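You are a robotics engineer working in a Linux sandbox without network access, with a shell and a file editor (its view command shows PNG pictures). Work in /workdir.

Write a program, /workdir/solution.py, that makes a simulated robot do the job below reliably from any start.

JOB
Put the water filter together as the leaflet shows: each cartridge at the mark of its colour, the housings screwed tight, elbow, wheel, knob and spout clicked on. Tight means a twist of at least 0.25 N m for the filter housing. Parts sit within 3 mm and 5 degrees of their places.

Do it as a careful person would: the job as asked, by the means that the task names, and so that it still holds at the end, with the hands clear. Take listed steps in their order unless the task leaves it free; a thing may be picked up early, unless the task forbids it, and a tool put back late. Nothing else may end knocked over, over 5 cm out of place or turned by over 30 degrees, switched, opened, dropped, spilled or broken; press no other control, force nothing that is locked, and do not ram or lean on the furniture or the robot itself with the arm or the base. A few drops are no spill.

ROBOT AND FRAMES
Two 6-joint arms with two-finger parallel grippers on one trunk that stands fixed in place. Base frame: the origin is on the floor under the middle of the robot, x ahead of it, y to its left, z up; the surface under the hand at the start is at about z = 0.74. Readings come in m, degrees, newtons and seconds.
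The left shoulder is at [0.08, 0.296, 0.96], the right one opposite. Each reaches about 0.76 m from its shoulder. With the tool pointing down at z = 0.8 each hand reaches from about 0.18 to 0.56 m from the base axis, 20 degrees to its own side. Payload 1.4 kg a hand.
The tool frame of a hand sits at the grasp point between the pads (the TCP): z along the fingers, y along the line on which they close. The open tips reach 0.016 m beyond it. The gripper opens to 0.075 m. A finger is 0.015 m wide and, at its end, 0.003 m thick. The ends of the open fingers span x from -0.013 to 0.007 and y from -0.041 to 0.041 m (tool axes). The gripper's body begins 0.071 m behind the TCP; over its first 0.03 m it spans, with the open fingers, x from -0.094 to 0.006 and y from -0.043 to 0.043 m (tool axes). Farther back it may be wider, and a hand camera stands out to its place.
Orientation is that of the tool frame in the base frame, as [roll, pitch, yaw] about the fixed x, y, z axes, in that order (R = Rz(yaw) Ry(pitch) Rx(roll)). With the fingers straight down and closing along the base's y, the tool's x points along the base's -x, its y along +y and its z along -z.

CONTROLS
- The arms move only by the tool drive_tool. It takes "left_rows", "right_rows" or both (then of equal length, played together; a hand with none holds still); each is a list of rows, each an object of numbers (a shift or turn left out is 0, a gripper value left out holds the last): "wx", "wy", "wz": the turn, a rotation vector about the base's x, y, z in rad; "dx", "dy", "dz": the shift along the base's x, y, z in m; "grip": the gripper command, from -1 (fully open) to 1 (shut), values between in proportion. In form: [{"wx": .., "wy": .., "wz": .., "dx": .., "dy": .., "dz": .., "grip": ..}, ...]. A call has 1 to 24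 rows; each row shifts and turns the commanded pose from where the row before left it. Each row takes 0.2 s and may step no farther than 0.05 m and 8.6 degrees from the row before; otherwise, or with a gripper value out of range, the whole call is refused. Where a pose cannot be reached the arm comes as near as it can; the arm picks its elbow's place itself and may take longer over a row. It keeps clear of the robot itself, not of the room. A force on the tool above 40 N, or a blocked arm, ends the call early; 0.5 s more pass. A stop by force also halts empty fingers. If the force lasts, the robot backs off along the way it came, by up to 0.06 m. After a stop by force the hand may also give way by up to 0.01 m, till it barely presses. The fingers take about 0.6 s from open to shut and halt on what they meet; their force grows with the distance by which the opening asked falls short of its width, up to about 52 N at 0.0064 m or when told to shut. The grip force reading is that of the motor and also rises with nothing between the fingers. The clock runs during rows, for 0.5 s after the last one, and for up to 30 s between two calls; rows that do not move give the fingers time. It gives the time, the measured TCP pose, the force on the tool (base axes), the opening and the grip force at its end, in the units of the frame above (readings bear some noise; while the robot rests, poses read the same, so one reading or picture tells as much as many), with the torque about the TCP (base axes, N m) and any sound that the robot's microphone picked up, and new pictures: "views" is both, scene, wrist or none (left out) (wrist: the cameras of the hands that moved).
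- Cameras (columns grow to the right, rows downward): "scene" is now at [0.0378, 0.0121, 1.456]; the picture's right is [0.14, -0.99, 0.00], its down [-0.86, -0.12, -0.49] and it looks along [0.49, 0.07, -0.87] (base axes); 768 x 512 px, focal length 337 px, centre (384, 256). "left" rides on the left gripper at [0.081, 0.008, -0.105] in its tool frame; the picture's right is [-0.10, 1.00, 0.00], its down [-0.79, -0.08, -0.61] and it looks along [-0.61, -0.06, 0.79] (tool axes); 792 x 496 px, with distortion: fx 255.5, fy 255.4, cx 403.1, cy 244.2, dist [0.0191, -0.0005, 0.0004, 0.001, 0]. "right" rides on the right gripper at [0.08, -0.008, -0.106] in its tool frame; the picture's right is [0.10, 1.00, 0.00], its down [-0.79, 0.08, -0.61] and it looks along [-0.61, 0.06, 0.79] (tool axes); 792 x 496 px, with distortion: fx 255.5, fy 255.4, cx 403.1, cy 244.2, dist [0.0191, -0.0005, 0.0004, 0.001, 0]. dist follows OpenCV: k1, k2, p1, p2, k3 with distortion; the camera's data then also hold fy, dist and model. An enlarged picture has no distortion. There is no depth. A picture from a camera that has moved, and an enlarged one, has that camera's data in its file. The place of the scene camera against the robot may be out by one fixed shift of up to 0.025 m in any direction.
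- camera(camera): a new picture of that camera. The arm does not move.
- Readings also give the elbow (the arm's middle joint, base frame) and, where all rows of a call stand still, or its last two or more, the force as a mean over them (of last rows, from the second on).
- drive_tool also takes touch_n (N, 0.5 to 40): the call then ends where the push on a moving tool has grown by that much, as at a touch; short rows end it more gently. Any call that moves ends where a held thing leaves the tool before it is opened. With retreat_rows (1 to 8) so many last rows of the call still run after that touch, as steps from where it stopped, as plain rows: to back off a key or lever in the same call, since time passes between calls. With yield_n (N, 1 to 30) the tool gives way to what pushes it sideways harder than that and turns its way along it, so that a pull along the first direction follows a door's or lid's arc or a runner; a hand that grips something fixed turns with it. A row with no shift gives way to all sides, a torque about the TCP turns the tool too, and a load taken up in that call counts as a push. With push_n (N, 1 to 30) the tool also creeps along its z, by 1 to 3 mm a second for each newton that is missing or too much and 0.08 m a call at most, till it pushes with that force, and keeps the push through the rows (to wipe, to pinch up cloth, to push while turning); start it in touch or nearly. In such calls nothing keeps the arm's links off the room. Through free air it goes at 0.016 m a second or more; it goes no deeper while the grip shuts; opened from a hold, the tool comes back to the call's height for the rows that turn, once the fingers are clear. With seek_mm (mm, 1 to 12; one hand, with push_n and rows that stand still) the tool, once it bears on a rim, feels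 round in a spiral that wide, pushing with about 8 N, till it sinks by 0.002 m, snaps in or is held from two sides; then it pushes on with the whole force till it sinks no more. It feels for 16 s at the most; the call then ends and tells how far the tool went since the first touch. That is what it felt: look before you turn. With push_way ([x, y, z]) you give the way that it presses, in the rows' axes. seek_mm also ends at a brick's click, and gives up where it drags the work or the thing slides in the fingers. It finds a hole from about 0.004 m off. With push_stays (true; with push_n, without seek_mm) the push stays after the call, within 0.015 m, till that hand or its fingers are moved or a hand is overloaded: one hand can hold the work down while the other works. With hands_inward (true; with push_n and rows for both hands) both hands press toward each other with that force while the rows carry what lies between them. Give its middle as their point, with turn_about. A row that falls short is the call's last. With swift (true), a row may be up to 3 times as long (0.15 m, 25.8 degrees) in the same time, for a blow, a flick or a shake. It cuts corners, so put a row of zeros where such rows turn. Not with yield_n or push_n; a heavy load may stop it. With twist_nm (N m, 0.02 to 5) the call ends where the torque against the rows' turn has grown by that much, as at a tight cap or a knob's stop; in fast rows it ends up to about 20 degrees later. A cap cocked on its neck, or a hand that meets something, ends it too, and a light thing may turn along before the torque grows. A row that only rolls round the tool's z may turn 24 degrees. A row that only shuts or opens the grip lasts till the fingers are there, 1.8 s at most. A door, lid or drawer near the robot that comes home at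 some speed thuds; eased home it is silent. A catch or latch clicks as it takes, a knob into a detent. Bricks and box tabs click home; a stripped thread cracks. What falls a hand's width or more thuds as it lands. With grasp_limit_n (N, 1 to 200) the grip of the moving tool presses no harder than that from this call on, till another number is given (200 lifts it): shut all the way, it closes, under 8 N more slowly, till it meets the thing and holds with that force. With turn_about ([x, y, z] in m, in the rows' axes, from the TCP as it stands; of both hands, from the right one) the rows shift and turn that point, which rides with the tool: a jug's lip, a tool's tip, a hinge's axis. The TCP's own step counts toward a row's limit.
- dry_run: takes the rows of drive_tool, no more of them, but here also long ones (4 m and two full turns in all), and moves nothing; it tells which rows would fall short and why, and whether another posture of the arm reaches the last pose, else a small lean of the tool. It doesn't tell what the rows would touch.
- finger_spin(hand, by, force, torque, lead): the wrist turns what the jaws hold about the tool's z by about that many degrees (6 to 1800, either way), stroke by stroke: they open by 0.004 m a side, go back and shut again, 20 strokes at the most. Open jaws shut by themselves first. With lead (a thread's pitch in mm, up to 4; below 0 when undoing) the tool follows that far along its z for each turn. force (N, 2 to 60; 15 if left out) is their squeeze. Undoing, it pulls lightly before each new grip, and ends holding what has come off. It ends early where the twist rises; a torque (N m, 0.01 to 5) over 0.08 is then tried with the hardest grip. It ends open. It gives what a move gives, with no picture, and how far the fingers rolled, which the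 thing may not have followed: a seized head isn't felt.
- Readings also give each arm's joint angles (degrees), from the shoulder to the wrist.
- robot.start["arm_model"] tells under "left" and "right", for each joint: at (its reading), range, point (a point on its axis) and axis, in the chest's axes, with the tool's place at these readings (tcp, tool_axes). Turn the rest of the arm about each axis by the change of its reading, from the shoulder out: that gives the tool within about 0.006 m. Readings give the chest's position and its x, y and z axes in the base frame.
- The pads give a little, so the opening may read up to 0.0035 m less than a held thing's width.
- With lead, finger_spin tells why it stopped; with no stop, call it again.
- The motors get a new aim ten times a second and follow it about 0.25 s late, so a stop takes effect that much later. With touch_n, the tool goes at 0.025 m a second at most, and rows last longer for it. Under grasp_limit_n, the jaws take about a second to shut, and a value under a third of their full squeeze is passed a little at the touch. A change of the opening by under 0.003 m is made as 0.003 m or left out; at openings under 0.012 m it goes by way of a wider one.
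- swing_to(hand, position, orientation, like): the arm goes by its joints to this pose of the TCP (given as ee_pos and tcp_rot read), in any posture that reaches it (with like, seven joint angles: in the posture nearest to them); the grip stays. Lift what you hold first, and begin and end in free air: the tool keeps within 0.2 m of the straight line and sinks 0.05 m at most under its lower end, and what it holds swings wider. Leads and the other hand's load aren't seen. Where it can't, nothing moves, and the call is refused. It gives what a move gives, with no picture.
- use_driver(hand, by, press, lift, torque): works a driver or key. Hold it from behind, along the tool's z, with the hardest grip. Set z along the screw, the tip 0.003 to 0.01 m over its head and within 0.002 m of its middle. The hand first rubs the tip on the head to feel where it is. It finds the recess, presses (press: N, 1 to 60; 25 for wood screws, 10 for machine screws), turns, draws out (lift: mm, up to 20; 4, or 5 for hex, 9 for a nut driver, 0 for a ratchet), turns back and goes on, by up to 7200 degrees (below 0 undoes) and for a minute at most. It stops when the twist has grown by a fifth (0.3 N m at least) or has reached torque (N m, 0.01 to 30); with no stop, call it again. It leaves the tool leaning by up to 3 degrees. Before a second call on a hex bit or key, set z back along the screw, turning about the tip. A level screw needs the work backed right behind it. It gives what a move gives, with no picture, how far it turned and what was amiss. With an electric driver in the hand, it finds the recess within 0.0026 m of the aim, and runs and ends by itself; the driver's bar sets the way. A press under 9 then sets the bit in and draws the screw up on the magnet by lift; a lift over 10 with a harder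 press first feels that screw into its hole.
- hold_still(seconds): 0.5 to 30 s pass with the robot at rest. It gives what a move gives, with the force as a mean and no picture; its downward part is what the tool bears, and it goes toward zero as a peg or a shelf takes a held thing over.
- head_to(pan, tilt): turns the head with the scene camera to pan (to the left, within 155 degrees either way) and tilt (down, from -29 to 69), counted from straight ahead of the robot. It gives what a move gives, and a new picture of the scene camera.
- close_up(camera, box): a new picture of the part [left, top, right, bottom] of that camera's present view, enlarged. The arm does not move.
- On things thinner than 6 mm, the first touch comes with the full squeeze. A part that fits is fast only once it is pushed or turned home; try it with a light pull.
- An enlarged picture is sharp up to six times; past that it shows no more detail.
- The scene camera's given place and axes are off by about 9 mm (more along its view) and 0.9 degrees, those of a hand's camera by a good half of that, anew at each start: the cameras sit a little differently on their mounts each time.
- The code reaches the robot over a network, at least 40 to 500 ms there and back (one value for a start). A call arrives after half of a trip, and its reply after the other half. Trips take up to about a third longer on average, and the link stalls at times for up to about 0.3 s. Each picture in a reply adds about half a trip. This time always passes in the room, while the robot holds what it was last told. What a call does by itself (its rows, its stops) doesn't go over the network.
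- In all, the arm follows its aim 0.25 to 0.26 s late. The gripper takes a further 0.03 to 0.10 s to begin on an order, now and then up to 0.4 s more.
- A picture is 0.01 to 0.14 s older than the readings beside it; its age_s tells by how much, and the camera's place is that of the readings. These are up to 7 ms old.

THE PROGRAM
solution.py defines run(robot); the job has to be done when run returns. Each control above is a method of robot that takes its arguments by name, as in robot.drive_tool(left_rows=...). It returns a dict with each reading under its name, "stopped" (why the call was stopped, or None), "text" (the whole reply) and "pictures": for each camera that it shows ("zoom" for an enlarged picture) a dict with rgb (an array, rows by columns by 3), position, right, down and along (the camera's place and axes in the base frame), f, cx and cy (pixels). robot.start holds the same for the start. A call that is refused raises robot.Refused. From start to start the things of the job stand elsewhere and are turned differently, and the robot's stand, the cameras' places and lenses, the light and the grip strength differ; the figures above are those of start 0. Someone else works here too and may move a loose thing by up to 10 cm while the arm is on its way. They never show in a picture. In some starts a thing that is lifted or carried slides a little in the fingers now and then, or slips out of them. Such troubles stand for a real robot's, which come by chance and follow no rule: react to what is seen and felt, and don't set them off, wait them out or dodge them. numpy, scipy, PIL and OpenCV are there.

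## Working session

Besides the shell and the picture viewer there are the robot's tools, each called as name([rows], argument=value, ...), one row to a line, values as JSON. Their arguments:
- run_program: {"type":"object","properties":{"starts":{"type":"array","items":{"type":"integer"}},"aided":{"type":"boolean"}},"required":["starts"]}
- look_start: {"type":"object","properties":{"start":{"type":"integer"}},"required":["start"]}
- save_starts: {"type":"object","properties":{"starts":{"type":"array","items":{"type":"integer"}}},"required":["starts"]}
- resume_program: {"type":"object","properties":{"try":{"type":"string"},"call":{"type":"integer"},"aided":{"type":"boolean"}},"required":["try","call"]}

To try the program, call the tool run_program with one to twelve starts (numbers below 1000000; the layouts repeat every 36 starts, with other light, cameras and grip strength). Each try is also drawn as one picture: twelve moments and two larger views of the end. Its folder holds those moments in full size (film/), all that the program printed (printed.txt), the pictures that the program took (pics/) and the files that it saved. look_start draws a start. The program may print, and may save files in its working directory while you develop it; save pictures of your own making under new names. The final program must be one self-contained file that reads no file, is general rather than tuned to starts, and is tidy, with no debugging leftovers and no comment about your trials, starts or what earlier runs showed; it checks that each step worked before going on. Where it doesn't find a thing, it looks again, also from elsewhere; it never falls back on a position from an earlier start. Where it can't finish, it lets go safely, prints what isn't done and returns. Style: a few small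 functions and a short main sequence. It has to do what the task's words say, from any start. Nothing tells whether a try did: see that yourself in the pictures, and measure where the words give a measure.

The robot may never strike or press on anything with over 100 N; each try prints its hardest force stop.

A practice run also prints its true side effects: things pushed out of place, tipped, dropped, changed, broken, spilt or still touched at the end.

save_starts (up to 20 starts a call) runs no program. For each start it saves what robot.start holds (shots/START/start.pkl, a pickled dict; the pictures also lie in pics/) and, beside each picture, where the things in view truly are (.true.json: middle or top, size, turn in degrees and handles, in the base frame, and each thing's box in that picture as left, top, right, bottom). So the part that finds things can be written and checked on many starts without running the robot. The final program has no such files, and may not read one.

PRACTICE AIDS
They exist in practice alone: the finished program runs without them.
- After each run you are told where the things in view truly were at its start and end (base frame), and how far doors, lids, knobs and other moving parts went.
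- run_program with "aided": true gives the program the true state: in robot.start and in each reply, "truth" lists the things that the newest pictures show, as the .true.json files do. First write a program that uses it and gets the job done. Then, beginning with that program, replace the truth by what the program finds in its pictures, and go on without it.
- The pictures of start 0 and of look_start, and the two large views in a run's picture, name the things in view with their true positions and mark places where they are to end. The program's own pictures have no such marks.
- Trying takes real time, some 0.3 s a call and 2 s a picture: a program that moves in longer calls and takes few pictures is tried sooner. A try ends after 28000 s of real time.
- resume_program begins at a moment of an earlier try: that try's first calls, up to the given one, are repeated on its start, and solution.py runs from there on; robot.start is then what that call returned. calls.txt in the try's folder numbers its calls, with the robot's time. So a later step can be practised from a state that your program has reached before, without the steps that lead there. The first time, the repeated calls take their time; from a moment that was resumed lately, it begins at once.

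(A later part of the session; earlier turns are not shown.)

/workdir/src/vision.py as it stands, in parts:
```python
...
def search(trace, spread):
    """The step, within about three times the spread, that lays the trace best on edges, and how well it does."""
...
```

```bash
cd /workdir && awk '/STEP 3/,/STEP 4/' runs/026_start4/log.txt | grep -v "  fit" | cut -c1-170 | head -48; awk '/STEP 10/,/STEP 11/' runs/026_start1/log.txt | grep -v "  fit" | cut -c1-170 | head -60
```

```text
[198 353s] === STEP 3 green cartridge
[198 353s] take green cartridge left h60 l30 [ 0.  0. 68.]
[207 374s] gripped green cartridge 36.4 err [-0.   -0.14 -0.64]
[210 379s] bring True h-33 l30 [0.47 0.1  0.78]
[222 398s] lined up off [ 0.35  0.14 28.1 ] tilt [ 0.08 -0.05  0.12] F [-0.5  0.5 -1. ] M [ 0.01  0.02 -0.01] w 36.4
[223 399s]    down 25 [ 0.89 -0.9  28.08] [ 2.1 -0.7 -1. ]
[224 400s]    down 22 [ 2.16 -0.59 27.17] [ 0.7  0.1 -1.1]
[225 401s]    down 19 [ 3.79 -1.75 27.02] [ 0.  -0.1  1.2]
[226 402s]    down 16 [ 4.19 -2.2  26.91] [-0.7  0.8  2.2]
[227 404s]    down 13 [ 6.41 -3.03 26.87] [-1.1  0.9  2.8]
[228 405s]    down 10 [ 6.41 -3.13 26.67] [-1.1 -0.5  6. ]
[229 406s]    down 7 [ 6.75 -2.97 26.56] [-1.9  1.1  8.2]
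[230 407s]    down 4 [12.51 -6.4  27.07] [-1.2  1.3  4.4]
[231 408s]    down 1 [15.71 -7.86 27.13] [-1.7  1.2  7.2]
[232 410s]    down -2 [16.   -7.83 26.94] [-1.3  1.3  9.7]
[237 416s] lined up off [-0.06  0.54 29.72] tilt [0.09 0.08 0.02] F [1.5 0.8 0. ] M [ 0.03  0.04 -0.01] w 36.4
[238 417s]    down 25 [ 0.57  0.01 27.62] [-0.8  0.1 -0.8]
[239 418s]    down 22 [ 1.87 -0.89 26.79] [-1.1  0.3  0.1]
[240 420s]    down 19 [ 3.6  -1.71 26.64] [ 1.1 -0.5  1.7]
[241 421s]    down 16 [ 5.63 -2.17 26.71] [-0.1  0.6  4.8]
[242 422s]    down 13 [ 6.42 -3.09 26.89] [ 1.4 -0.2  2.8]
[243 423s]    down 10 [ 6.71 -3.06 26.58] [-0.4  0.4  7.4]
[244 424s]    down 7 [11.16 -5.27 26.81] [-1.2  2.5  5.4]
[245 426s]    down 4 [11.44 -4.94 26.51] [-1.2  0.5  8.2]
[246 427s]    down 1 [12.03 -4.67 26.61] [ 1.4 -0.5  7. ]
[247 428s]    down -2 [11.99 -5.88 26.19] [-2.4  1.  10.5]
[253 435s] lined up off [-0.26 -0.65 27.02] tilt [-0.22 -0.01 -0.21] F [-0.2  0.  -0.1] M [0.02 0.02 0.03] w 36.4
[254 437s]    down 25 [ 2.06 -0.5  26.85] [ 1.3 -0.3 -0.3]
[255 438s]    down 22 [ 3.3  -1.39 26.62] [ 2.  -0.7  0.8]
[256 439s]    down 19 [ 4.46 -1.9  26.78] [1.3 0.2 3.3]
[257 440s]    down 16 [ 5.41 -2.59 26.65] [ 0.4 -0.7  3.5]
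[258 442s]    down 13 [ 7.74 -3.32 26.82] [0.2 0.3 3.1]
[259 443s]    down 10 [ 8.03 -3.38 26.61] [ 0.3 -0.6  7.1]
[260 444s]    down 7 [ 8.03 -3.68 26.41] [-1.2  0.7  8.4]
[261 445s]    down 4 [14.51 -6.65 26.42] [-2.   0.1  6.1]
[262 446s]    down 1 [15.3  -6.72 26.32] [-1.2  1.2  7.3]
[263 447s]    down -2 [18.02 -8.35 18.95] [-0.8  0.   6.4]
[264 449s]    down -5 [18.21 -8.15 18.75] [-0.7  0.1  7.4]
[265 450s]    down -8 [18.01 -8.91 18.75] [-0.8 -0.1  9.2]
[270 456s] lined up off [ 0.04 -0.07 27.62] tilt [-0.14  0.23  0.19] F [ 0.8 -0.2 -0.6] M [0.01 0.   0.02] w 36.4
[271 457s]    down 25 [-0.17  0.37 26.03] [-0.4 -0.6 -0.4]
[272 459s]    down 22 [-1.02  0.66 24.66] [-0.1  0.2  0.2]
[273 460s]    down 19 [-2.28  0.96 22.99] [ 0.3 -0.9 -0.1]
[274 461s]    down 16 [-2.88  0.9  20.11] [-0.5  0.2 -0.2]
[275 462s]    down 13 [-2.99  0.86 15.85] [-0.5 -0.1  0.4]
[276 463s]    down 10 [-2.86  0.91 12.48] [-1.3  0.1 -0.4]
[277 465s]    down 7 [-3.01  1.02 10.59] [-0.5 -0.3 -0.5]
[278 466s]    down 4 [-3.01  0.67  7.22] [-0.5 -0.7 -0.3]
[823 952s] === STEP 10 wheel
[823 952s] take wheel right h60 l40 [0. 0. 8.]
[833 968s] gripped wheel 26.5 err [ 0.45 -0.67  1.31]
[836 972s] bring True h24 l40 [ 0.66 -0.05  0.78]
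[848 985s] lined up off [-0.56  0.12 10.27] tilt [ 0.13 -0.05  0.15] F [-6.2 -2.1  0.1] M [-0.06 -0.01  0.04] w 26.5
[849 985s]    down 9 [ 0.23 -0.08 10.67] [1.5 2.  0.4]
[850 986s]    down 6 [ 0.34 -0.29  8.38] [0.3 0.2 0.5]
[851 987s]    down 3 [1.42 0.33 8.19] [0.3 0.6 1.1]
[852 988s]    down 0 [0.9  0.64 6.89] [ 0.1 -0.3  2.8]
[853 989s]    down -3 [0.78 0.58 6.19] [3.3 1.1 3.7]
[854 990s]    down -6 [0.39 1.68 5.48] [-5.4 -2.7  4.1]
[855 990s]    down -9 [0.49 1.37 5.49] [-1.3 -0.6  4.7]
[865 998s] lined up off [ 0.32 -1.43 13.58] tilt [-0.29 -0.16 -0.18] F [ 1.8 -0.4  0.2] M [-0.03 -0.01  0.02] w 26.5
[866 999s]    down 9 [-0.52 -1.02  5.5 ] [ 7.2  4.2 -1.6]
[867 1000s]    down 6 [-1.21  0.36  3.79] [2.  1.4 0.3]
[868 1000s]    down 3 [-1.07  0.56  2.11] [1.8 0.2 1.3]
[869 1001s]    down 0 [-0.93  1.17  0.82] [-0.4 -0.1  2.1]
[870 1002s]    down -3 [-0.83  1.07  0.82] [-0.4  0.5  1.7]
[871 1003s]    down -6 [-0.73  0.97  0.62] [0.8 1.2 2.1]
[872 1004s]    down -9 [-0.42  0.58  0.73] [0.1 0.6 3.9]
[874 1007s] press 10 off [ 0.14  2.69 -2.7 ] tilt [ 0.35  0.11 -0.04] F [1.8 1.4 9.9] M [ 0.01 -0.02  0.01] w 26.5
[875 1008s]   !! drive_tool stopped in row 3 (right hand): the arm was blocked; the commanded pose is now the measured one {}
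[875 1008s] SETBACK the right arm was stopped: stopped in row 3 (right hand): the arm was blocked; the commanded pose is now the measured one ['persist', 'plug', 'push_ho
[892 1026s] find housing no fit
[894 1027s] find housing no fit
[896 1029s] find housing no fit
[896 1029s] bring True h23 l40 [ 0.66 -0.05  0.78]
[908 1044s] lined up off [ 0.23  0.11 11.44] tilt [ 0.06 -0.07  0.17] F [-8.1 -4.   0.9] M [ 0.01 -0.03 -0.03] w 26.5
[909 1045s]    down 9 [ 0.92  1.77 11.55] [ 4.8  2.5 -0.6]
[910 1046s]    down 6 [0.79 1.05 8.96] [ 0.3 -0.9  0.4]
[911 1046s]    down 3 [0.33 1.05 6.45] [-1.6 -1.4  1. ]
[912 1047s]    down 0 [0.43 0.95 5.95] [-1.2 -0.1  4.6]
[919 1052s] lined up off [-0.28  0.48 11.23] tilt [ 0.08  0.12 -0.1 ] F [ 8.3  4.2 -0.6] M [-0.07  0.04  0.03] w 26.5
[920 1052s]    down 9 [-0.41 -0.38  9.03] [ 3.4  1.4 -0.3]
[921 1053s]    down 6 [ 0.34 -0.25  9.44] [ 0.8 -0.4  0.4]
[922 1054s]    down 3 [ 1.08 -0.25  7.75] [0.7 0.7 0.6]
[923 1055s]    down 0 [0.89 0.14 7.25] [0.  0.6 2.8]
[924 1056s]    down -3 [0.89 0.44 7.25] [-0.3  1.   3.1]
[925 1056s]    down -6 [0.5  1.14 6.04] [-4.8 -2.   4.8]
[930 1058s] lined up off [-0.49 -0.11 13.67] tilt [-0.04 -0.11 -0.1 ] F [ 7.6  3.8 -1.6] M [-0.02  0.03  0.03] w 26.5
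[931 1060s]    down 9 [-0.99  0.2  11.27] [ 0.  -0.7 -0.1]
[932 1061s]    down 6 [ 0.2   0.6  11.59] [-1.7 -1.1  0. ]
[933 1062s]    down 3 [ 1.25  1.02 10.69] [-2.5 -0.8  0.3]
[934 1063s]    down 0 [1.48 0.7  7.62] [ 0.5 -0.2  0.9]
[935 1064s]    down -3 [1.67 0.71 5.91] [2.1 0.6 0.1]
[936 1064s]    down -6 [1.28 1.71 5.61] [-3.4 -1.2  2.6]
[937 1065s]    down -9 [1.58 1.35 5.61] [1.  0.3 3.7]
[944 1070s] lined up off [-0.01  0.23 12.22] tilt [ 0.03  0.12 -0.2 ] F [1.1 1.1 0.3] M [0.03 0.01 0.03] w 26.5
[945 1071s]    down 9 [ 0.88 -0.13 12.03] [0.5 1.3 0.2]
[946 1072s]    down 6 [-0.29 -0.58  8.84] [ 1.  -0.6 -0.6]
[947 1073s]    down 3 [ 1.72 -0.53  9.66] [7.2 2.4 0. ]
[948 1074s]    down 0 [2.42 0.7  7.68] [1.3 0.9 1. ]
[949 1074s]    down -3 [3.15 0.8  7.68] [2.  1.3 3.6]
[950 1075s]    down -6 [3.91 1.2  7.29] [-0.6 -1.4  1.9]
[951 1076s]    down -9 [5.54 1.84 6.91] [-1.1  0.   2.4]
[961 1084s] lined up off [-0.02  1.   10.35] tilt [ 0.28 -0.04  0.04] F [-2.6 -1.6 -1.3] M [-0.02 -0.01  0.01] w 26.5
[962 1084s]    down 9 [-0.78  0.65  9.67] [ 8.5  3.5 -1.3]
[963 1085s]    down 6 [-0.29 -0.05  8.38] [-0.3  0.  -1. ]
[964 1086s]    down 3 [0.25 0.55 7.77] [-2.5 -0.3 -0.1]
[965 1087s]    down 0 [2.32 1.29 7.51] [ 0.7  0.1 -0.6]
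```

```bash
cd /workdir && python - <<'EOF'
import re,glob,collections
import numpy as np
np.set_printoptions(precision=2,suppress=True,linewidth=200)
D=collections.defaultdict(list)
for f in glob.glob('runs/02[5-7]_start*/log.txt'):
    prev=None
    for l in open(f):
        m=re.search(r'fit (look|look_in_hand) (.*?) share ([\d.]+) n (\d+) at \[(.*?)\] step \[(.*?)\] \[(.*?)\] sd \[(.*?)\]',l)
        if m and m[1]=='look' and float(m[3])>0.5:
            at=np.fromstring(m[5],sep=' ')
            if at[2]<773: D[m[2]].append((at[2]-740,float(m[3]),float(m[8].split()[2])))
for k,v in D.items():
    v=np.array(v);print(k,len(v),'z',v[:,0].mean().round(2),v[:,0].std().round(2),'share',v[:,1].mean().round(2),'sd',v[:,2].mean().round(2))
EOF
```

```text
black cartridge 18 z 0.61 1.11 share 0.8 sd 0.31
wheel 17 z 0.37 0.24 share 0.93 sd 0.54
knob 14 z -0.21 0.64 share 0.89 sd 0.43
ring 34 z 15.68 0.64 share 0.95 sd 0.3
green cartridge 10 z 1.28 0.73 share 0.79 sd 0.39
housing 35 z 23.78 11.76 share 0.8 sd 0.28
elbow 20 z 7.33 4.32 share 0.8 sd 0.75
spout 8 z 5.63 0.5 share 0.72 sd 0.39
white cartridge 8 z 1.15 0.86 share 0.87 sd 0.31
```

```bash
cd /workdir && grep -h -A1 -E "RAW|\] q " runs/027_start{7,9,10,11}/log.txt | grep -v "  fit" | grep -v '^--' | cut -c1-330 | sed "s/'push_way': \[0, 0, -1\]//" | head -60
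```

```text
[147 212s] q [-34.28  44.01  89.54 -12.86   1.75   0.27]
[148 219s]   !! drive_tool stopped in row 2 (left hand): it sank and bears again, or is held from two sides; the commanded pose is now the measured one {'the left tool went since the first touch': [0.0003, -0.0003, -0.0214]}
[148 219s] RAW {'push_n': 14, 'seek_mm': 4, } |  | stopped in row 2 (left hand): it sank and bears again, or is held from two sides; the commanded pose is now the measured one None
[148 219s] sought off [-4.84 -7.35  0.52] tilt [-5.4   3.16 -0.17] F [-1.4  0.9  0.5] M [ 0.   -0.01  0.01] w 36.3
[174 273s] q [12.32 46.34 82.48 18.99 -0.21 -3.79]
[175 278s]   !! drive_tool stopped in row 2 (right hand): it sank and bears again, or is held from two sides; the commanded pose is now the measured one {'the right tool went since the first touch': [-0.0004, -0.0006, -0.0061], 'heard': 'snap'}
[175 278s] RAW {'push_n': 22, 'seek_mm': 4, } |  | stopped in row 2 (right hand): it sank and bears again, or is held from two sides; the commanded pose is now the measured one snap
[175 278s] sought off [-0.88 -0.11  0.15] tilt [ 0.49  0.36 -0.31] F [ 1.   0.5 -1.6] M [-0.07 -0.14 -0.05] w 26.8
[205 330s] q [-17.22  48.18  83.29  10.3    0.68   1.55]
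[206 349s]   !! drive_tool None {'the left tool went since the first touch': [0.0, -0.0002, -0.0002]}
[206 349s] RAW {'push_n': 22, 'seek_mm': 4, } |  | None None
[206 349s] sought off [-1.93 -0.22  0.68] tilt [-1.07 -0.66  0.15] F [-7.7  2.8  9.3] M [-0.03  0.05  0.04] w 28.9
[207 352s] RAW {'push_n': 25, } |  | None snap
[207 352s] pushed off [-2.14  0.15 -2.28] tilt [-0.68 -0.43  0.89] F [-17.3   6.8  24.8] M [-0.25  0.13 -0.05] w 28.9
[122 148s] q [-22.72  30.51 113.   -20.14   4.69  -5.12]
[123 155s]   !! drive_tool stopped in row 2 (left hand): it sank and bears again, or is held from two sides; the commanded pose is now the measured one {'the left tool went since the first touch': [0.0005, 0.0, -0.0214]}
[123 155s] RAW {'push_n': 14, 'seek_mm': 4, } |  | stopped in row 2 (left hand): it sank and bears again, or is held from two sides; the commanded pose is now the measured one None
[123 155s] sought off [-1.59 -7.75  0.38] tilt [-6.11  0.25  0.31] F [-0.2 -1.   0.4] M [-0.05 -0.05  0.01] w 37.2
[149 190s] q [-36.21  55.8   69.14  18.35   1.93  -5.54]
[150 201s]   !! drive_tool stopped in row 2 (left hand): it sank and bears again, or is held from two sides; the commanded pose is now the measured one {'the left tool went since the first touch': [-0.0016, 0.0003, -0.0069], 'heard': 'snap'}
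[150 201s] RAW {'push_n': 22, 'seek_mm': 4, } |  | stopped in row 2 (left hand): it sank and bears again, or is held from two sides; the commanded pose is now the measured one snap
[150 201s] sought off [-0.32  0.36  0.65] tilt [-0.89  0.91 -1.38] F [ 1.6 -1.5 -2.9] M [ 0.16 -0.1  -0.03] w 26.8
[175 233s] q [-3.31 49.66 80.55 12.63  0.3  -3.43]
[176 252s]   !! drive_tool None {'the left tool went since the first touch': [0.0003, -0.0001, -0.0001]}
[176 252s] RAW {'push_n': 22, 'seek_mm': 4, } |  | None None
[176 252s] sought off [-1.1  -0.95  0.36] tilt [ 0.66 -0.47  0.78] F [-10.1   0.8  10. ] M [-0.05 -0.08 -0.01] w 28.6
[177 255s] RAW {'push_n': 25, } |  | None snap
[177 255s] pushed off [-1.23 -0.97 -2.17] tilt [ 0.71 -0.3   0.76] F [-21.2   2.1  23.4] M [-0.19 -0.42  0.05] w 28.8
[140 182s] q [-19.01  27.73  97.86  26.93   3.75  -4.89]
[141 201s]   !! drive_tool None {'the left tool went since the first touch': [-0.0001, -0.0001, -0.0001]}
[141 201s] RAW {'push_n': 14, 'seek_mm': 4, } |  | None None
[141 201s] sought off [-1.29 -0.02 -0.35] tilt [ 0.33  0.17 -0.87] F [-6.2  2.1  9. ] M [-0.08 -0.04 -0.01] w 36.8
[164 236s] q [ 1.56 44.61 82.53 43.17  0.89 -0.53]
[165 241s]   !! drive_tool stopped in row 2 (left hand): it sank and bears again, or is held from two sides; the commanded pose is now the measured one {'the left tool went since the first touch': [-0.0012, 0.0015, -0.0072], 'heard': 'snap'}
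[165 241s] RAW {'push_n': 22, 'seek_mm': 4, } |  | stopped in row 2 (left hand): it sank and bears again, or is held from two sides; the commanded pose is now the measured one snap
[165 241s] sought off [-0.36 -0.25 -0.31] tilt [-0.23 -0.3   0.05] F [ 0.5 -0.2 -0.9] M [0.03 0.   0.02] w 26.6
[191 283s] q [39.63 46.17 76.81 41.96  1.48  7.96]
[192 301s]   !! drive_tool None {'the right tool went since the first touch': [0.0006, 0.0, 0.0001]}
[192 301s] RAW {'push_n': 22, 'seek_mm': 4, } |  | None None
[192 301s] sought off [-2.71  1.59 10.16] tilt [0.67 1.62 0.27] F [-0.3  0.1  8.2] M [-0.09  0.09  0.01] w 28.8
[193 304s] RAW {'push_n': 25, } |  | None None
[193 304s] pushed off [-3.35  2.35  6.29] tilt [ 0.77  1.54 -0.04] F [-3.  -3.  22.4] M [-0.31  0.27  0.02] w 28.8
[112 140s] q [-20.09  32.   106.37 -15.84   7.02  -2.69]
[113 146s]   !! drive_tool stopped in row 2 (left hand): it sank and bears again, or is held from two sides; the commanded pose is now the measured one {'the left tool went since the first touch': [0.0001, 0.0006, -0.0186]}
[113 146s] RAW {'push_n': 14, 'seek_mm': 4, } |  | stopped in row 2 (left hand): it sank and bears again, or is held from two sides; the commanded pose is now the measured one None
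[113 146s] sought off [-1.13  2.54  0.44] tilt [ 1.57 -0.65 -0.4 ] F [-0.2 -0.5 -0.5] M [-0.04 -0.12  0.01] w 36.7
[135 170s] q [-1.91 54.5  63.29 50.17  1.47 -2.65]
[136 189s]   !! drive_tool None {'the left tool went since the first touch': [-0.0001, -0.0003, -0.0001]}
[136 189s] RAW {'push_n': 22, 'seek_mm': 4, } |  | None None
[136 189s] sought off [ 2.73  0.44 -0.66] tilt [1.52 0.91 0.52] F [-3.8  0.7  9.4] M [0.01 0.04 0.  ] w 26.6
[137 192s] RAW {'push_n': 25, } |  | None snap
[137 192s] pushed off [ 2.42  0.4  -4.34] tilt [1.32 0.71 0.28] F [-8.6  0.5 21.9] M [-0.08  0.21 -0.05] w 26.6
[162 229s] q [27.66 53.93 66.26 27.51  2.19 -6.62]
[163 247s]   !! drive_tool None {'the right tool went since the first touch': [0.0001, 0.0, 0.0009]}
[163 247s] RAW {'push_n': 22, 'seek_mm': 4, } |  | None None
[163 247s] sought off [-1.42  9.43 10.71] tilt [5.94 3.21 0.83] F [-3.6 -1.7  9. ] M [-0.05  0.14 -0.03] w 28.6
[164 250s] RAW {'push_n': 25, } |  | None None
[164 250s] pushed off [-9.27 23.76 -1.16] tilt [8.65 4.9  0.75] F [-5.7 -2.3 17.5] M [-0.1   0.13 -0.04] w 28.6
[198 298s] q [ 37.84  54.61  67.34   5.4  -57.77  33.77]
[199 318s]   !! drive_tool None {'the right tool went since the first touch': [0.0004, -0.0009, -0.0003]}
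```

```bash
cd /workdir && cat tmp/t43.py | head -50; grep -c blocked runs/02[3-7]*/log.txt | grep -v ":0"
```

```text
import sys;sys.path.insert(0,'/workdir/tmp')
from t40 import *
for run in sys.argv[1:]:
  L=pickle.load(open(f'/workdir/runs/{run}/log.pkl','rb'))
  for hand in SIDE:
    st=pickle.load(open('/workdir/shots/%d/start.pkl'%(int(run.split('start')[1])),'rb'));C=pose_of(st,hand);q0=inverse(hand,C);t0=0
    for i,l in enumerate(L):
        if not l or l[0]!='drive_tool': continue
        name,k,r=l;rows=k.get(hand+'_rows');T=pose_of(r,hand);q=inverse(hand,T)
        if rows:
            for row in rows[:int(re.findall(r'row (\d+)',r['stopped'])[0]) if r['stopped'] else 99]:
                s=np.array([row.get(x,0) for x in ROW_KEYS]);C=nudged(C,s,C[:3,3])
            lag=(inverse(hand,C)-q)/DEG
            F,M=np.array(r[hand+'_ft_force']),np.array(r[hand+'_ft_torque']);_,pts,ax=forward(hand,q)
            tau=-((np.cross(T[:3,3]-pts,F)+M)*ax).sum(1)
            d=step_between(T,C,T[:3,3]);blk=bool(r['stopped'] and 'block' in r['stopped'])
            if norm(d[:3])>0.075 or blk: print(run[4:],i+1,hand[0],len(rows),r['stopped'][11:17] if blk else '','lag',lag.round(1),'mm %.0f deg %.1f'%(norm(d[:3])/MM,norm(d[3:])/DEG),'moved',(q-q0).round(3)/DEG,'dt %.1f'%(r['time_s']-t0),'BLOCK' if blk else '')
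        if r['stopped']: C=T
        q0=q;t0=r['time_s']
runs/026_start1/log.txt:2
runs/026_start6/log.txt:12
```

```bash
cd /workdir && for r in 025_start0 025_start8 026_start1 026_start2 026_start4 026_start6; do echo == $r; grep -E "fit (look|measure|inspect|recover)" runs/$r/log.txt | awk '{for(i=1;i<=NF;i++) if($i=="share" && $(i+1)<0.6) print}' | cut -c1-150 | head -12; done
```

```text
== 025_start0
[161 265s]   fit look_in_hand green cartridge share 0.59 n 141 at [380.73 495.83 788.89] step [ 1.82  0.86 -1.59] [-0.2   0.18 -0.02] sd [0.46 0.32 0.
[161 265s]   fit look_in_hand green cartridge share 0.57 n 144 at [380.77 495.81 788.85] step [ 2.14  1.01 -1.63] [-0.34  0.42 -0.02] sd [0.48 0.33 0.
[231 361s]   fit look black cartridge share 0.56 n 128 at [539.59 173.93 775.51] step [-0.93  0.19  0.29] [ 0.38 -0.13 -0.01] sd [0.8  0.18 0.37]
[310 510s]   fit look_at_base base share 0.00 n 0 at [537.43 158.78 740.58] step [0. 0. 0.] [-0.  0.  0.] sd [3. 3. 3.]
[313 513s]   fit look_at_base base share 0.00 n 0 at [537.43 158.78 740.58] step [0. 0. 0.] [-0.  0.  0.] sd [1.5 1.5 1.5]
[342 555s]   fit look housing share 0.52 n 183 at [557.27 258.64 786.97] step [-0.04  0.5  -1.08] [-0.88  0.52 -0.  ] sd [0.25 0.51 0.27]
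[355 583s]   fit look housing share 0.57 n 178 at [557.11 257.7  785.92] step [-0.02  0.39 -1.05] [-0.15  0.52 -0.  ] sd [0.23 0.44 0.3 ]
[367 610s]   fit look housing share 0.58 n 181 at [557.41 257.97 784.73] step [ 0.11  0.67 -1.19] [-0.16  0.37  0.  ] sd [0.18 0.37 0.27]
[378 636s]   fit look housing share 0.56 n 178 at [557.   257.7  783.51] step [-0.11  0.77 -1.22] [-0.53  0.55 -0.  ] sd [0.23 0.45 0.28]
[389 662s]   fit look housing share 0.51 n 177 at [557.03 256.9  782.62] step [ 0.12  0.52 -0.91] [-1.05  0.76 -0.  ] sd [0.25 0.51 0.24]
[400 689s]   fit look housing share 0.45 n 176 at [556.87 256.53 782.02] step [-0.25  0.75 -0.62] [-1.63  0.55 -0.  ] sd [0.24 0.52 0.26]
[420 717s]   fit look housing share 0.53 n 164 at [558.75 258.11 782.04] step [ 1.45  1.24 -0.12] [ 0.21 -0.26  0.03] sd [0.56 0.62 0.46]
== 025_start8
[119 194s]   fit look ring share 0.18 n 184 at [449.73 123.13 784.6 ] step [ 1.73 -1.3   9.39] [0.8  0.91 0.01] sd [0.46 0.25 0.8 ]
== 026_start1
[256 294s]   fit look_in_hand black cartridge share 0.56 n 119 at [601.54 101.16 800.64] step [-0.51  0.32  1.02] [ 1.91  1.32 -0.03] sd [0.85 0.42 0.
[520 530s]   fit look housing share 0.11 n 233 at [ 313.46 -294.81  769.68] step [-1.71  9.18  0.17] [ 0.    0.   -7.08] sd [0.48 0.51 1.04]
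[533 544s]   fit recover housing share 0.01 n 229 at [ 322.49 -302.97  769.46] step [-0.01  0.9  -0.06] [0.   0.   0.02] sd [1.96 0.75 1.47]
[743 864s]   fit look_at_base base share 0.18 n 90 at [603.44 114.95 740.19] step [0.81 0.01 0.04] [ 0.02 -0.01 -0.13] sd [1.12 1.73 0.49]
[772 898s]   fit look_at_base base share 0.57 n 35 at [602.24 114.93 741.24] step [-0.17  0.05  0.4 ] [0.22 0.18 0.01] sd [1.44 1.48 0.55]
[780 908s]   fit look_at_base base share 0.33 n 57 at [603.4  112.37 739.46] step [-0.11 -0.02 -0.33] [-0.18 -0.01  0.06] sd [1.43 1.39 0.8 ]
[811 942s]   fit look_at_base base share 0.57 n 42 at [602.48 113.46 741.18] step [ 0.1  -1.37  0.47] [ 0.17  0.18 -0.01] sd [1.42 0.41 0.56]
[841 978s]   fit look_in_hand wheel share 0.50 n 62 at [660.5  -50.57 807.79] step [ 6.16  2.05 -4.09] [-5.19 11.07 -0.13] sd [2.17 1.32 0.86]
[843 981s]   fit look_at_base base share 0.38 n 21 at [604.07 112.63 742.97] step [0.67 0.29 1.94] [ 0.1  -0.03 -0.04] sd [1.4  1.32 0.68]
[858 992s]   fit look_at_base base share 0.00 n 0 at [603.22 112.22 740.87] step [0. 0. 0.] [-0.  0. -0.] sd [1.5 1.5 1.5]
[860 992s]   fit look_in_hand wheel share 0.56 n 61 at [656.1  -50.28 783.67] step [ 1.23  1.01 -1.06] [-0.71  2.67  0.02] sd [2.58 1.18 1.  ]
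[903 1041s]   fit look_at_base base share 0.00 n 0 at [603.39 112.29 740.7 ] step [-0.  0.  0.] [ 0. -0. -0.] sd [1.5 1.5 1.5]
== 026_start2
[250 311s]   fit look_in_hand black cartridge share 0.40 n 143 at [513.66 158.84 802.15] step [-5.19  0.62 -3.16] [ 3.28 12.34 -0.03] sd [0.88 0.32 0.
[288 344s]   fit look_in_hand black cartridge share 0.57 n 122 at [529.66 155.8  803.76] step [-0.33  0.08  0.24] [-0.3   1.35  0.02] sd [0.95 0.32 0.
[288 344s]   fit look_in_hand black cartridge share 0.46 n 138 at [514.73 160.09 800.16] step [-3.77 -0.24 -5.76] [ 3.75 11.3   0.42] sd [0.85 0.33 0.
[396 472s]   fit look housing share 0.27 n 167 at [520.39 233.74 795.02] step [-5.01 -6.06 -0.94] [-0.05 -0.19  0.08] sd [0.9  1.36 1.08]
[423 496s]   fit look housing share 0.56 n 212 at [525.22 240.81 788.94] step [0.71 0.29 0.28] [ 0.88 -0.67 -0.01] sd [0.33 0.36 0.37]
[572 776s]   fit look housing share 0.49 n 212 at [531.62 155.76 788.38] step [ 0.31  0.25 -0.03] [ 0.17 -0.08 -0.  ] sd [0.31 0.38 0.35]
[599 804s]   fit look housing share 0.57 n 213 at [532.48 156.81 788.06] step [ 0.15  0.52 -0.36] [-0.04  0.15  0.  ] sd [0.27 0.31 0.29]
[713 1041s]   fit look_at_base base share 0.00 n 0 at [534.22 140.24 740.14] step [-0.  0.  0.] [-0. -0.  0.] sd [3. 3. 3.]
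[717 1043s]   fit look_at_base base share 0.00 n 0 at [534.22 140.23 740.18] step [0. 0. 0.] [-0.  0. -0.] sd [1.5 1.5 1.5]
== 026_start4
[214 386s]   fit look_in_hand green cartridge share 0.54 n 145 at [472.34 104.49 824.97] step [-3.28  2.38 -2.12] [-3.13 -4.08 -0.05] sd [0.88 0.68 0.
[217 390s]   fit look_in_hand green cartridge share 0.56 n 142 at [476.22  96.76 803.05] step [-2.21  1.48 -5.58] [-3.54 -4.71 -0.02] sd [0.9  0.73 0.
[236 413s]   fit look_in_hand green cartridge share 0.55 n 136 at [476.5   94.23 799.31] step [-2.49  1.5  -5.89] [-4.09 -6.55  0.08] sd [0.96 0.76 0.
[251 431s]   fit look_in_hand green cartridge share 0.55 n 143 at [475.89  94.64 799.99] step [-1.73  1.62 -5.71] [-4.12 -4.11 -0.16] sd [0.97 0.75 0.
[269 453s]   fit look_in_hand green cartridge share 0.45 n 135 at [477.03  99.29 796.85] step [ 1.36 -0.52 -5.72] [-1.79 -2.51  0.01] sd [0.68 0.53 0.
[378 624s]   fit look_at_base base share 0.00 n 0 at [475.82 168.82 739.96] step [0. 0. 0.] [ 0. -0. -0.] sd [3. 3. 3.]
[492 863s]   fit recover elbow share 0.45 n 76 at [344.02 295.63 749.27] step [ 0.28  0.12 -0.06] [-0.01  0.   -0.01] sd [0.64 0.62 1.42]
[771 1358s]   fit look spout share 0.44 n 144 at [498.12  -1.21 776.15] step [-1.44 -0.3  -0.2 ] [ 0.89 -0.07 -9.92] sd [0.42 0.79 0.47]
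[785 1377s]   fit recover spout share 0.51 n 137 at [495.17   5.64 775.53] step [-4.99 -3.2  -0.93] [ 0.59 -0.    5.12] sd [1.04 0.2  1.41]
[789 1393s]   fit look spout share 0.57 n 152 at [493.25   8.62 775.78] step [-5.05  1.57 -0.35] [-0.45 -1.03  0.1 ] sd [0.71 0.79 0.46]
== 026_start6
[179 211s]   fit recover leaflet share 0.59 n 71 at [896.65 106.33 739.93] step [-0.29 -0.18 -0.1 ] [0.01 0.03 0.  ] sd [2.13 1.02 1.38]
[224 230s]   fit recover white cartridge share 0.51 n 84 at [ 876.38 -249.7   756.14] step [-0.28 -0.42 -0.04] [-0.03  0.01  0.57] sd [1.54 0.57 1.26]
[271 269s]   fit look_in_hand black cartridge share 0.53 n 112 at [561.09  -6.77 806.81] step [-1.28  0.83 -5.28] [-5.32 -9.27  0.11] sd [1.31 0.94 0.
[288 282s]   fit look_in_hand black cartridge share 0.53 n 122 at [547.36   1.58 808.33] step [-1.45  1.07 -0.12] [2.37 4.13 0.04] sd [0.71 0.57 0.42]
[402 382s]   fit recover white cartridge share 0.50 n 84 at [ 876.27 -249.65  756.11] step [-0.18  0.07 -0.04] [-0.02  0.    0.1 ] sd [1.54 0.58 1.26]
[430 403s]   fit look_at_base base share 0.00 n 0 at [549.87  13.66 740.29] step [0. 0. 0.] [ 0. -0. -0.] sd [3. 3. 3.]
[434 405s]   fit look_at_base base share 0.56 n 36 at [549.39  16.59 741.91] step [-0.76 -1.63  1.92] [ 0.07 -0.06 -0.1 ] sd [0.89 0.54 0.32]
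[473 434s]   fit look_at_base base share 0.55 n 53 at [549.55  16.62 743.63] step [-0.78 -1.44  4.01] [-0.22  0.01 -0.09] sd [0.98 0.84 0.15]
[496 455s]   fit look_at_base base share 0.00 n 0 at [550.35  18.21 739.62] step [0. 0. 0.] [ 0. -0. -0.] sd [1.5 1.5 1.5]
[510 467s]   fit recover white cartridge share 0.51 n 84 at [ 876.31 -249.49  756.13] step [0.05 0.16 0.02] [-0.01  0.   -0.01] sd [1.54 0.57 1.26]
[603 552s]   fit recover white cartridge share 0.55 n 84 at [ 875.88 -249.56  756.2 ] step [ 0.07 -0.19  0.08] [ 0.02 -0.   -0.65] sd [1.54 0.58 1.26]
[632 564s]   fit recover leaflet share 0.59 n 71 at [896.13 106.38 739.82] step [-0.01  0.06 -0.02] [0.   0.04 0.  ] sd [2.1  1.02 1.38]
```

```bash
cd /workdir && cat tmp/mont.py | head -20; python - <<'EOF'
import cv2,glob,numpy as np
fs=['026_start2/f0572*','026_start2/f0396*','025_start0/f0400*','026_start4/f0771*','026_start1/f0860*','026_start1/f0743*']
ims=[cv2.imread(sorted(glob.glob('runs/'+f))[-1]) for f in fs]
ims=[cv2.resize(i,(792,496)) for i in ims]
cv2.imwrite('tmp/m.png',np.vstack([np.hstack(ims[i:i+2]) for i in (0,2,4)]))
EOF
```

```text
import sys,cv2,numpy as np
def mont(files,out,cols=2,scale=1.0):
    ims=[cv2.imread(f) if isinstance(f,str) else f for f in files]
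    h=max(i.shape[0] for i in ims);w=max(i.shape[1] for i in ims)
    rows=(len(ims)+cols-1)//cols
    M=np.zeros((rows*h,cols*w,3),np.uint8)
    for k,i in enumerate(ims):
        M[(k//cols)*h:(k//cols)*h+i.shape[0],(k%cols)*w:(k%cols)*w+i.shape[1]]=i
    if scale!=1: M=cv2.resize(M,None,fx=scale,fy=scale,interpolation=cv2.INTER_AREA if scale<1 else cv2.INTER_CUBIC)
    cv2.imwrite(out,M)
if __name__=='__main__':
    mont(sys.argv[4:],sys.argv[1],int(sys.argv[2]),float(sys.argv[3]))
```

View /workdir/tmp/m.png

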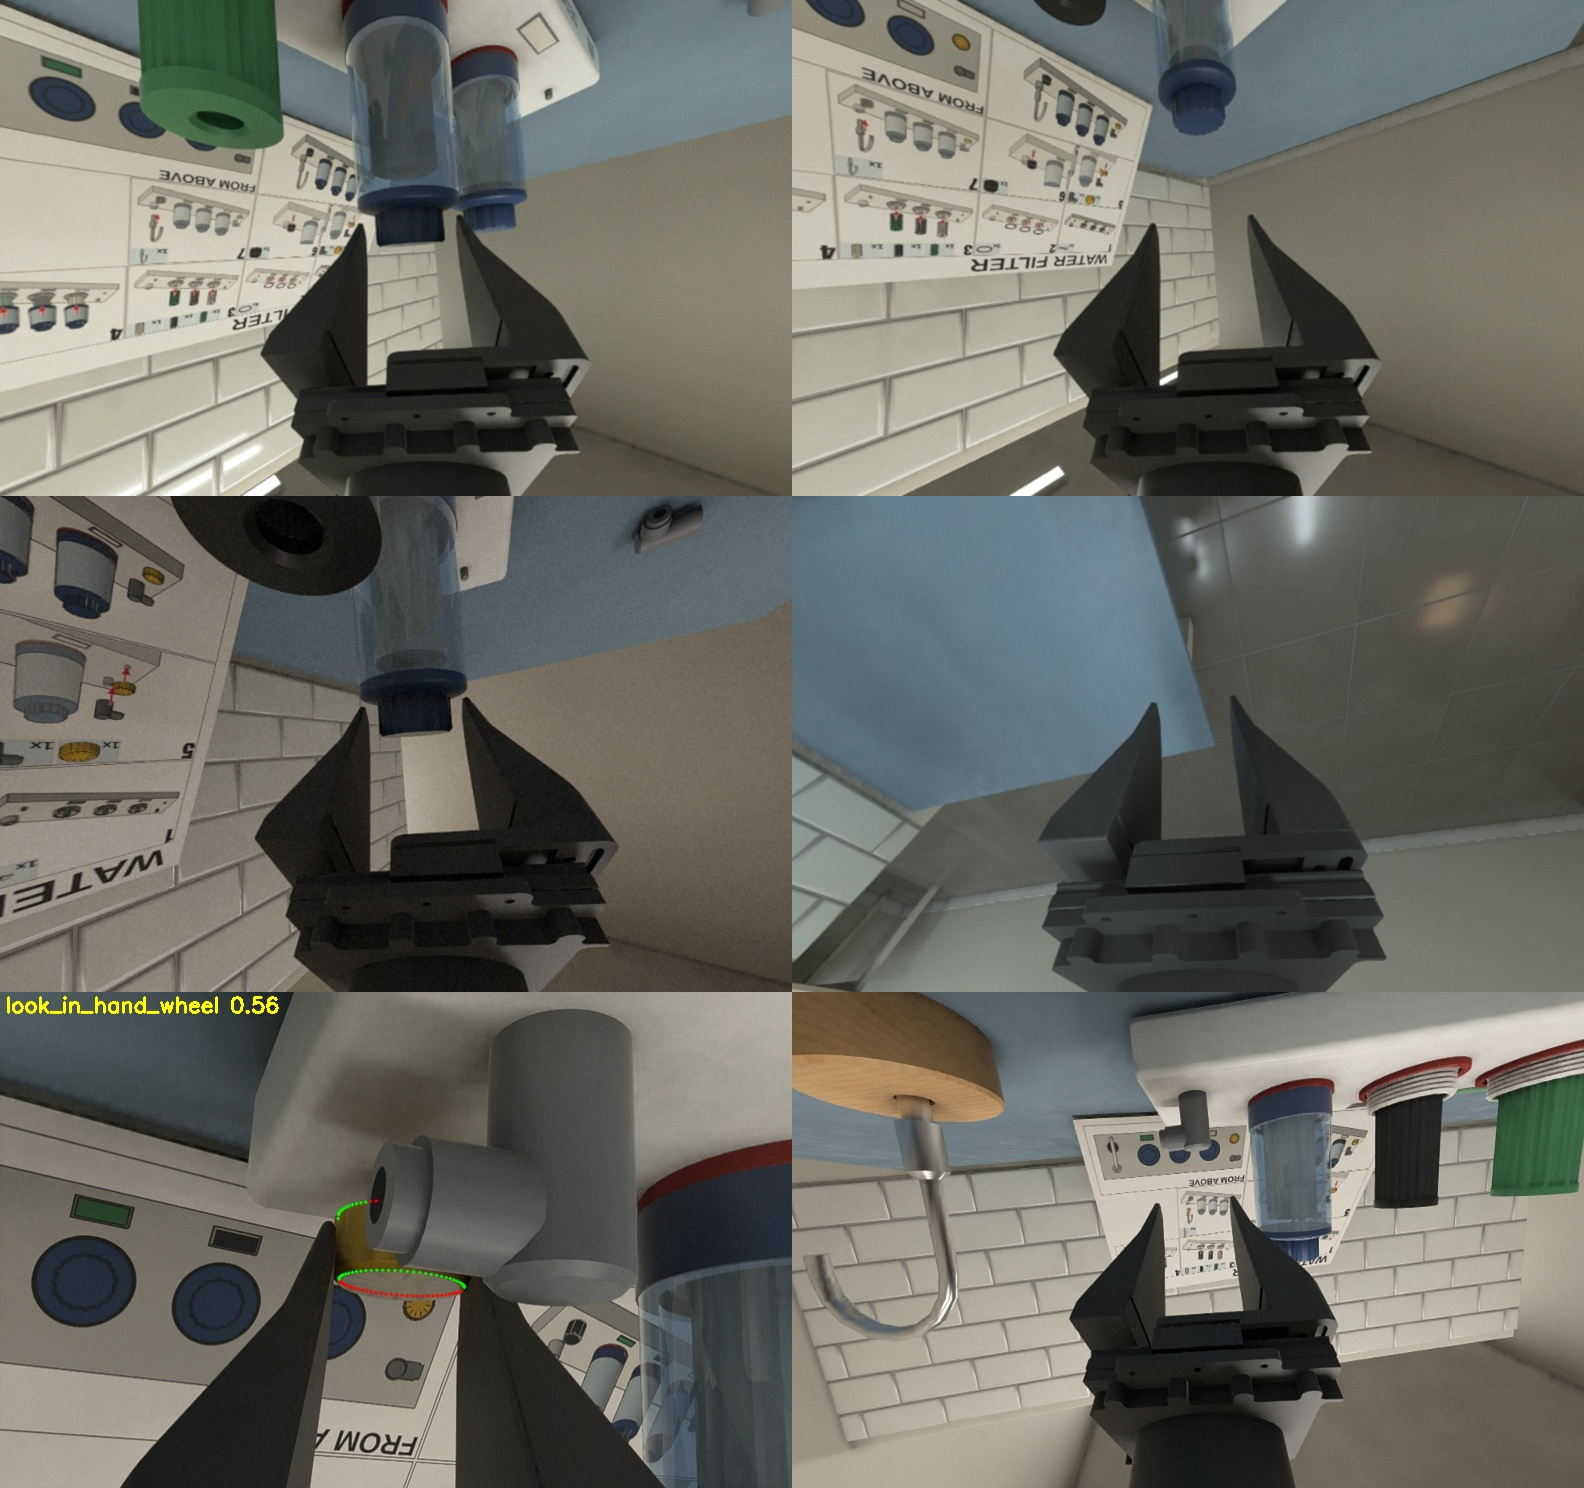

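```bash
cd /workdir && python - <<'EOF'
import cv2,glob,numpy as np
fs=['026_start2/f0572_look*','026_start2/f0396_look*','025_start0/f0400_look*','026_start4/f0771_look*']
ims=[cv2.imread(sorted(glob.glob('runs/'+f))[-1]) for f in fs]
ims=[cv2.resize(i,(792,496)) for i in ims]
cv2.imwrite('tmp/m.png',np.vstack([np.hstack(ims[i:i+2]) for i in (0,2)]))
EOF
awk '/STEP 6/,/STEP 7/' runs/026_start2/log.txt | cut -c1-190 | head -42 | tail -34
```

```text
[366 438s]   fit look_in_hand housing share 0.68 n 167 at [525.74 247.11 902.13] step [-0.54  0.94  0.94] [ 3.11  0.84 -0.03] sd [0.19 0.19 0.43]
[366 438s]   fit look_in_hand housing share 0.67 n 166 at [526.25 247.93 902.29] step [-0.46  1.12  1.06] [ 3.61  0.52 -0.08] sd [0.22 0.2  0.45]
[366 438s] bring True h111 l-48 [0.53 0.24 0.79]
[368 440s]   fit look_at_base base share 0.93 n 55 at [534.29 139.98 740.74] step [-0.27 -0.28  0.23] [-0.06 -0.02  0.24] sd [0.24 0.25 1.15]
[369 440s]   fit look_at_base base share 0.93 n 280 at [534.15 140.25 740.33] step [ 0.04 -0.03 -0.06] [0.01 0.02 0.  ] sd [0.29 0.15 0.35]
[370 440s]   fit look_in_hand housing share 0.69 n 166 at [525.04 239.02 894.55] step [0.04 0.16 0.07] [ 0.38 -0.12 -0.01] sd [0.2  0.21 0.43]
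[370 440s]   fit look_in_hand housing share 0.68 n 158 at [524.58 243.24 894.86] step [-0.11  1.14  0.24] [ 2.9   0.13 -0.12] sd [0.18 0.17 0.47]
[372 443s]   fit look_at_base base share 0.93 n 60 at [534.17 140.09 740.53] step [-0.35 -0.19  0.21] [-0.    0.02  0.22] sd [0.19 0.21 0.92]
[373 443s]   fit look_in_hand housing share 0.69 n 166 at [525.24 239.28 874.47] step [-0.    0.01  0.01] [ 0.1  -0.12 -0.  ] sd [0.21 0.21 0.43]
[373 443s]   fit look_in_hand housing share 0.69 n 165 at [525.84 239.66 874.45] step [ 0.12  0.1  -0.01] [ 0.33 -0.5  -0.01] sd [0.19 0.21 0.44]
[376 446s] lined up off [-0.08  0.1  81.76] tilt [ 0.02  0.02 -0.08] F [ 1.4 -0.4 -0.6] M [-0.02  0.    0.01] w 54.1
[379 450s]   fit look_at_base base share 0.83 n 53 at [533.98 140.71 740.27] step [-0.25  0.58 -0.2 ] [ 0.04 -0.01  0.03] sd [0.27 0.32 0.65]
[380 450s]   fit look_at_base base share 0.93 n 223 at [534.07 140.27 740.42] step [ 0.24  0.18 -0.06] [ 0.03  0.02 -0.19] sd [0.36 0.15 0.39]
[381 450s]   fit look_in_hand housing share 0.63 n 164 at [523.9  241.03 799.43] step [ 0.03  0.24 -0.02] [ 0.57 -0.09 -0.01] sd [0.19 0.23 0.43]
[381 450s]   fit look_in_hand housing share 0.68 n 152 at [524.17 244.99 799.58] step [0.05 1.17 0.04] [ 2.93 -0.28 -0.14] sd [0.18 0.17 0.46]
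[383 453s] lined up off [-0.15 -0.78  9.35] tilt [ 0.11  0.   -0.15] F [-0.3  0.  -0.2] M [ 0.01  0.03 -0.02] w 54.1
[384 454s]    down 7 [-1.38  0.2   7.33] [ 0.1 -0.7  0.6]
[385 455s]    down 4 [-0.26 -0.07  7.33] [-1.1  0.1  0.6]
[386 456s]    down 1 [ 1.27 -0.27  7.32] [-1.8 -0.7  1.9]
[387 456s]    down -2 [ 1.59 -1.34  7.3 ] [-1.5  0.6  3.4]
[388 457s]    down -5 [ 1.84 -1.7   7.22] [-1.6  1.3  4. ]
[389 458s]    down -8 [ 1.94 -1.72  7.08] [-6.1 -0.4  4.9]
[392 463s] stroke left h50 l50 -119.99999999999999
[396 472s]   fit look housing share 0.27 n 167 at [520.39 233.74 795.02] step [-5.01 -6.06 -0.94] [-0.05 -0.19  0.08] sd [0.9  1.36 1.08]
[396 472s] SETBACK the housing is not where it was ['persist', 'screw', 'approach', 'look']
[401 479s]   fit recover base share 0.94 n 257 at [534.24 140.26 740.2 ] step [ 0.17  0.02 -0.21] [-0.05  0.01 -0.05] sd [0.39 0.15 0.53]
[402 479s]   fit recover leaflet share 1.00 n 118 at [722.48 155.53 742.86] step [-0.45 -0.15  0.88] [ 0.14 -0.02  0.1 ] sd [1.06 0.32 1.05]
[403 479s]   fit recover seal rest share 1.00 n 131 at [383.2   92.58 739.74] step [-0.09  2.72 -0.32] [0.09 0.41 0.03] sd [0.58 0.37 1.23]
[404 479s]   fit recover spout block share 0.81 n 110 at [ 637.46 -172.25  739.59] step [ 0.2  -0.07 -0.25] [-0.01 -0.    0.  ] sd [1.06 0.35 1.21]
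[405 479s]   fit recover housing share 0.85 n 158 at [ 588.43 -355.91  769.12] step [-0.03  0.    0.05] [-0.01 -0.02 -0.03] sd [0.91 0.61 1.19]
[406 479s]   fit recover housing share 0.70 n 169 at [521.43 237.9  793.83] step [-4.39 -2.28 -1.83] [ 0.26 -0.34 -0.01] sd [0.97 0.57 1.26]
[407 479s]   fit recover housing share 0.82 n 184 at [ 377.57 -365.75  769.24] step [-0.06  0.03  0.12] [-0.01 -0.02 -0.04] sd [0.48 0.57 1.07]
[408 479s]   fit recover wheel share 0.92 n 50 at [403.03 269.15 739.94] step [ 0.03  0.02 -0.06] [ 0.02 -0.02 -0.  ] sd [0.73 0.58 1.41]
[409 479s]   fit recover knob share 0.91 n 65 at [316.54  35.54 740.07] step [ 0.04  0.   -0.04] [ 0.01 -0.06 -0.  ] sd [0.56 0.2  1.43]
```

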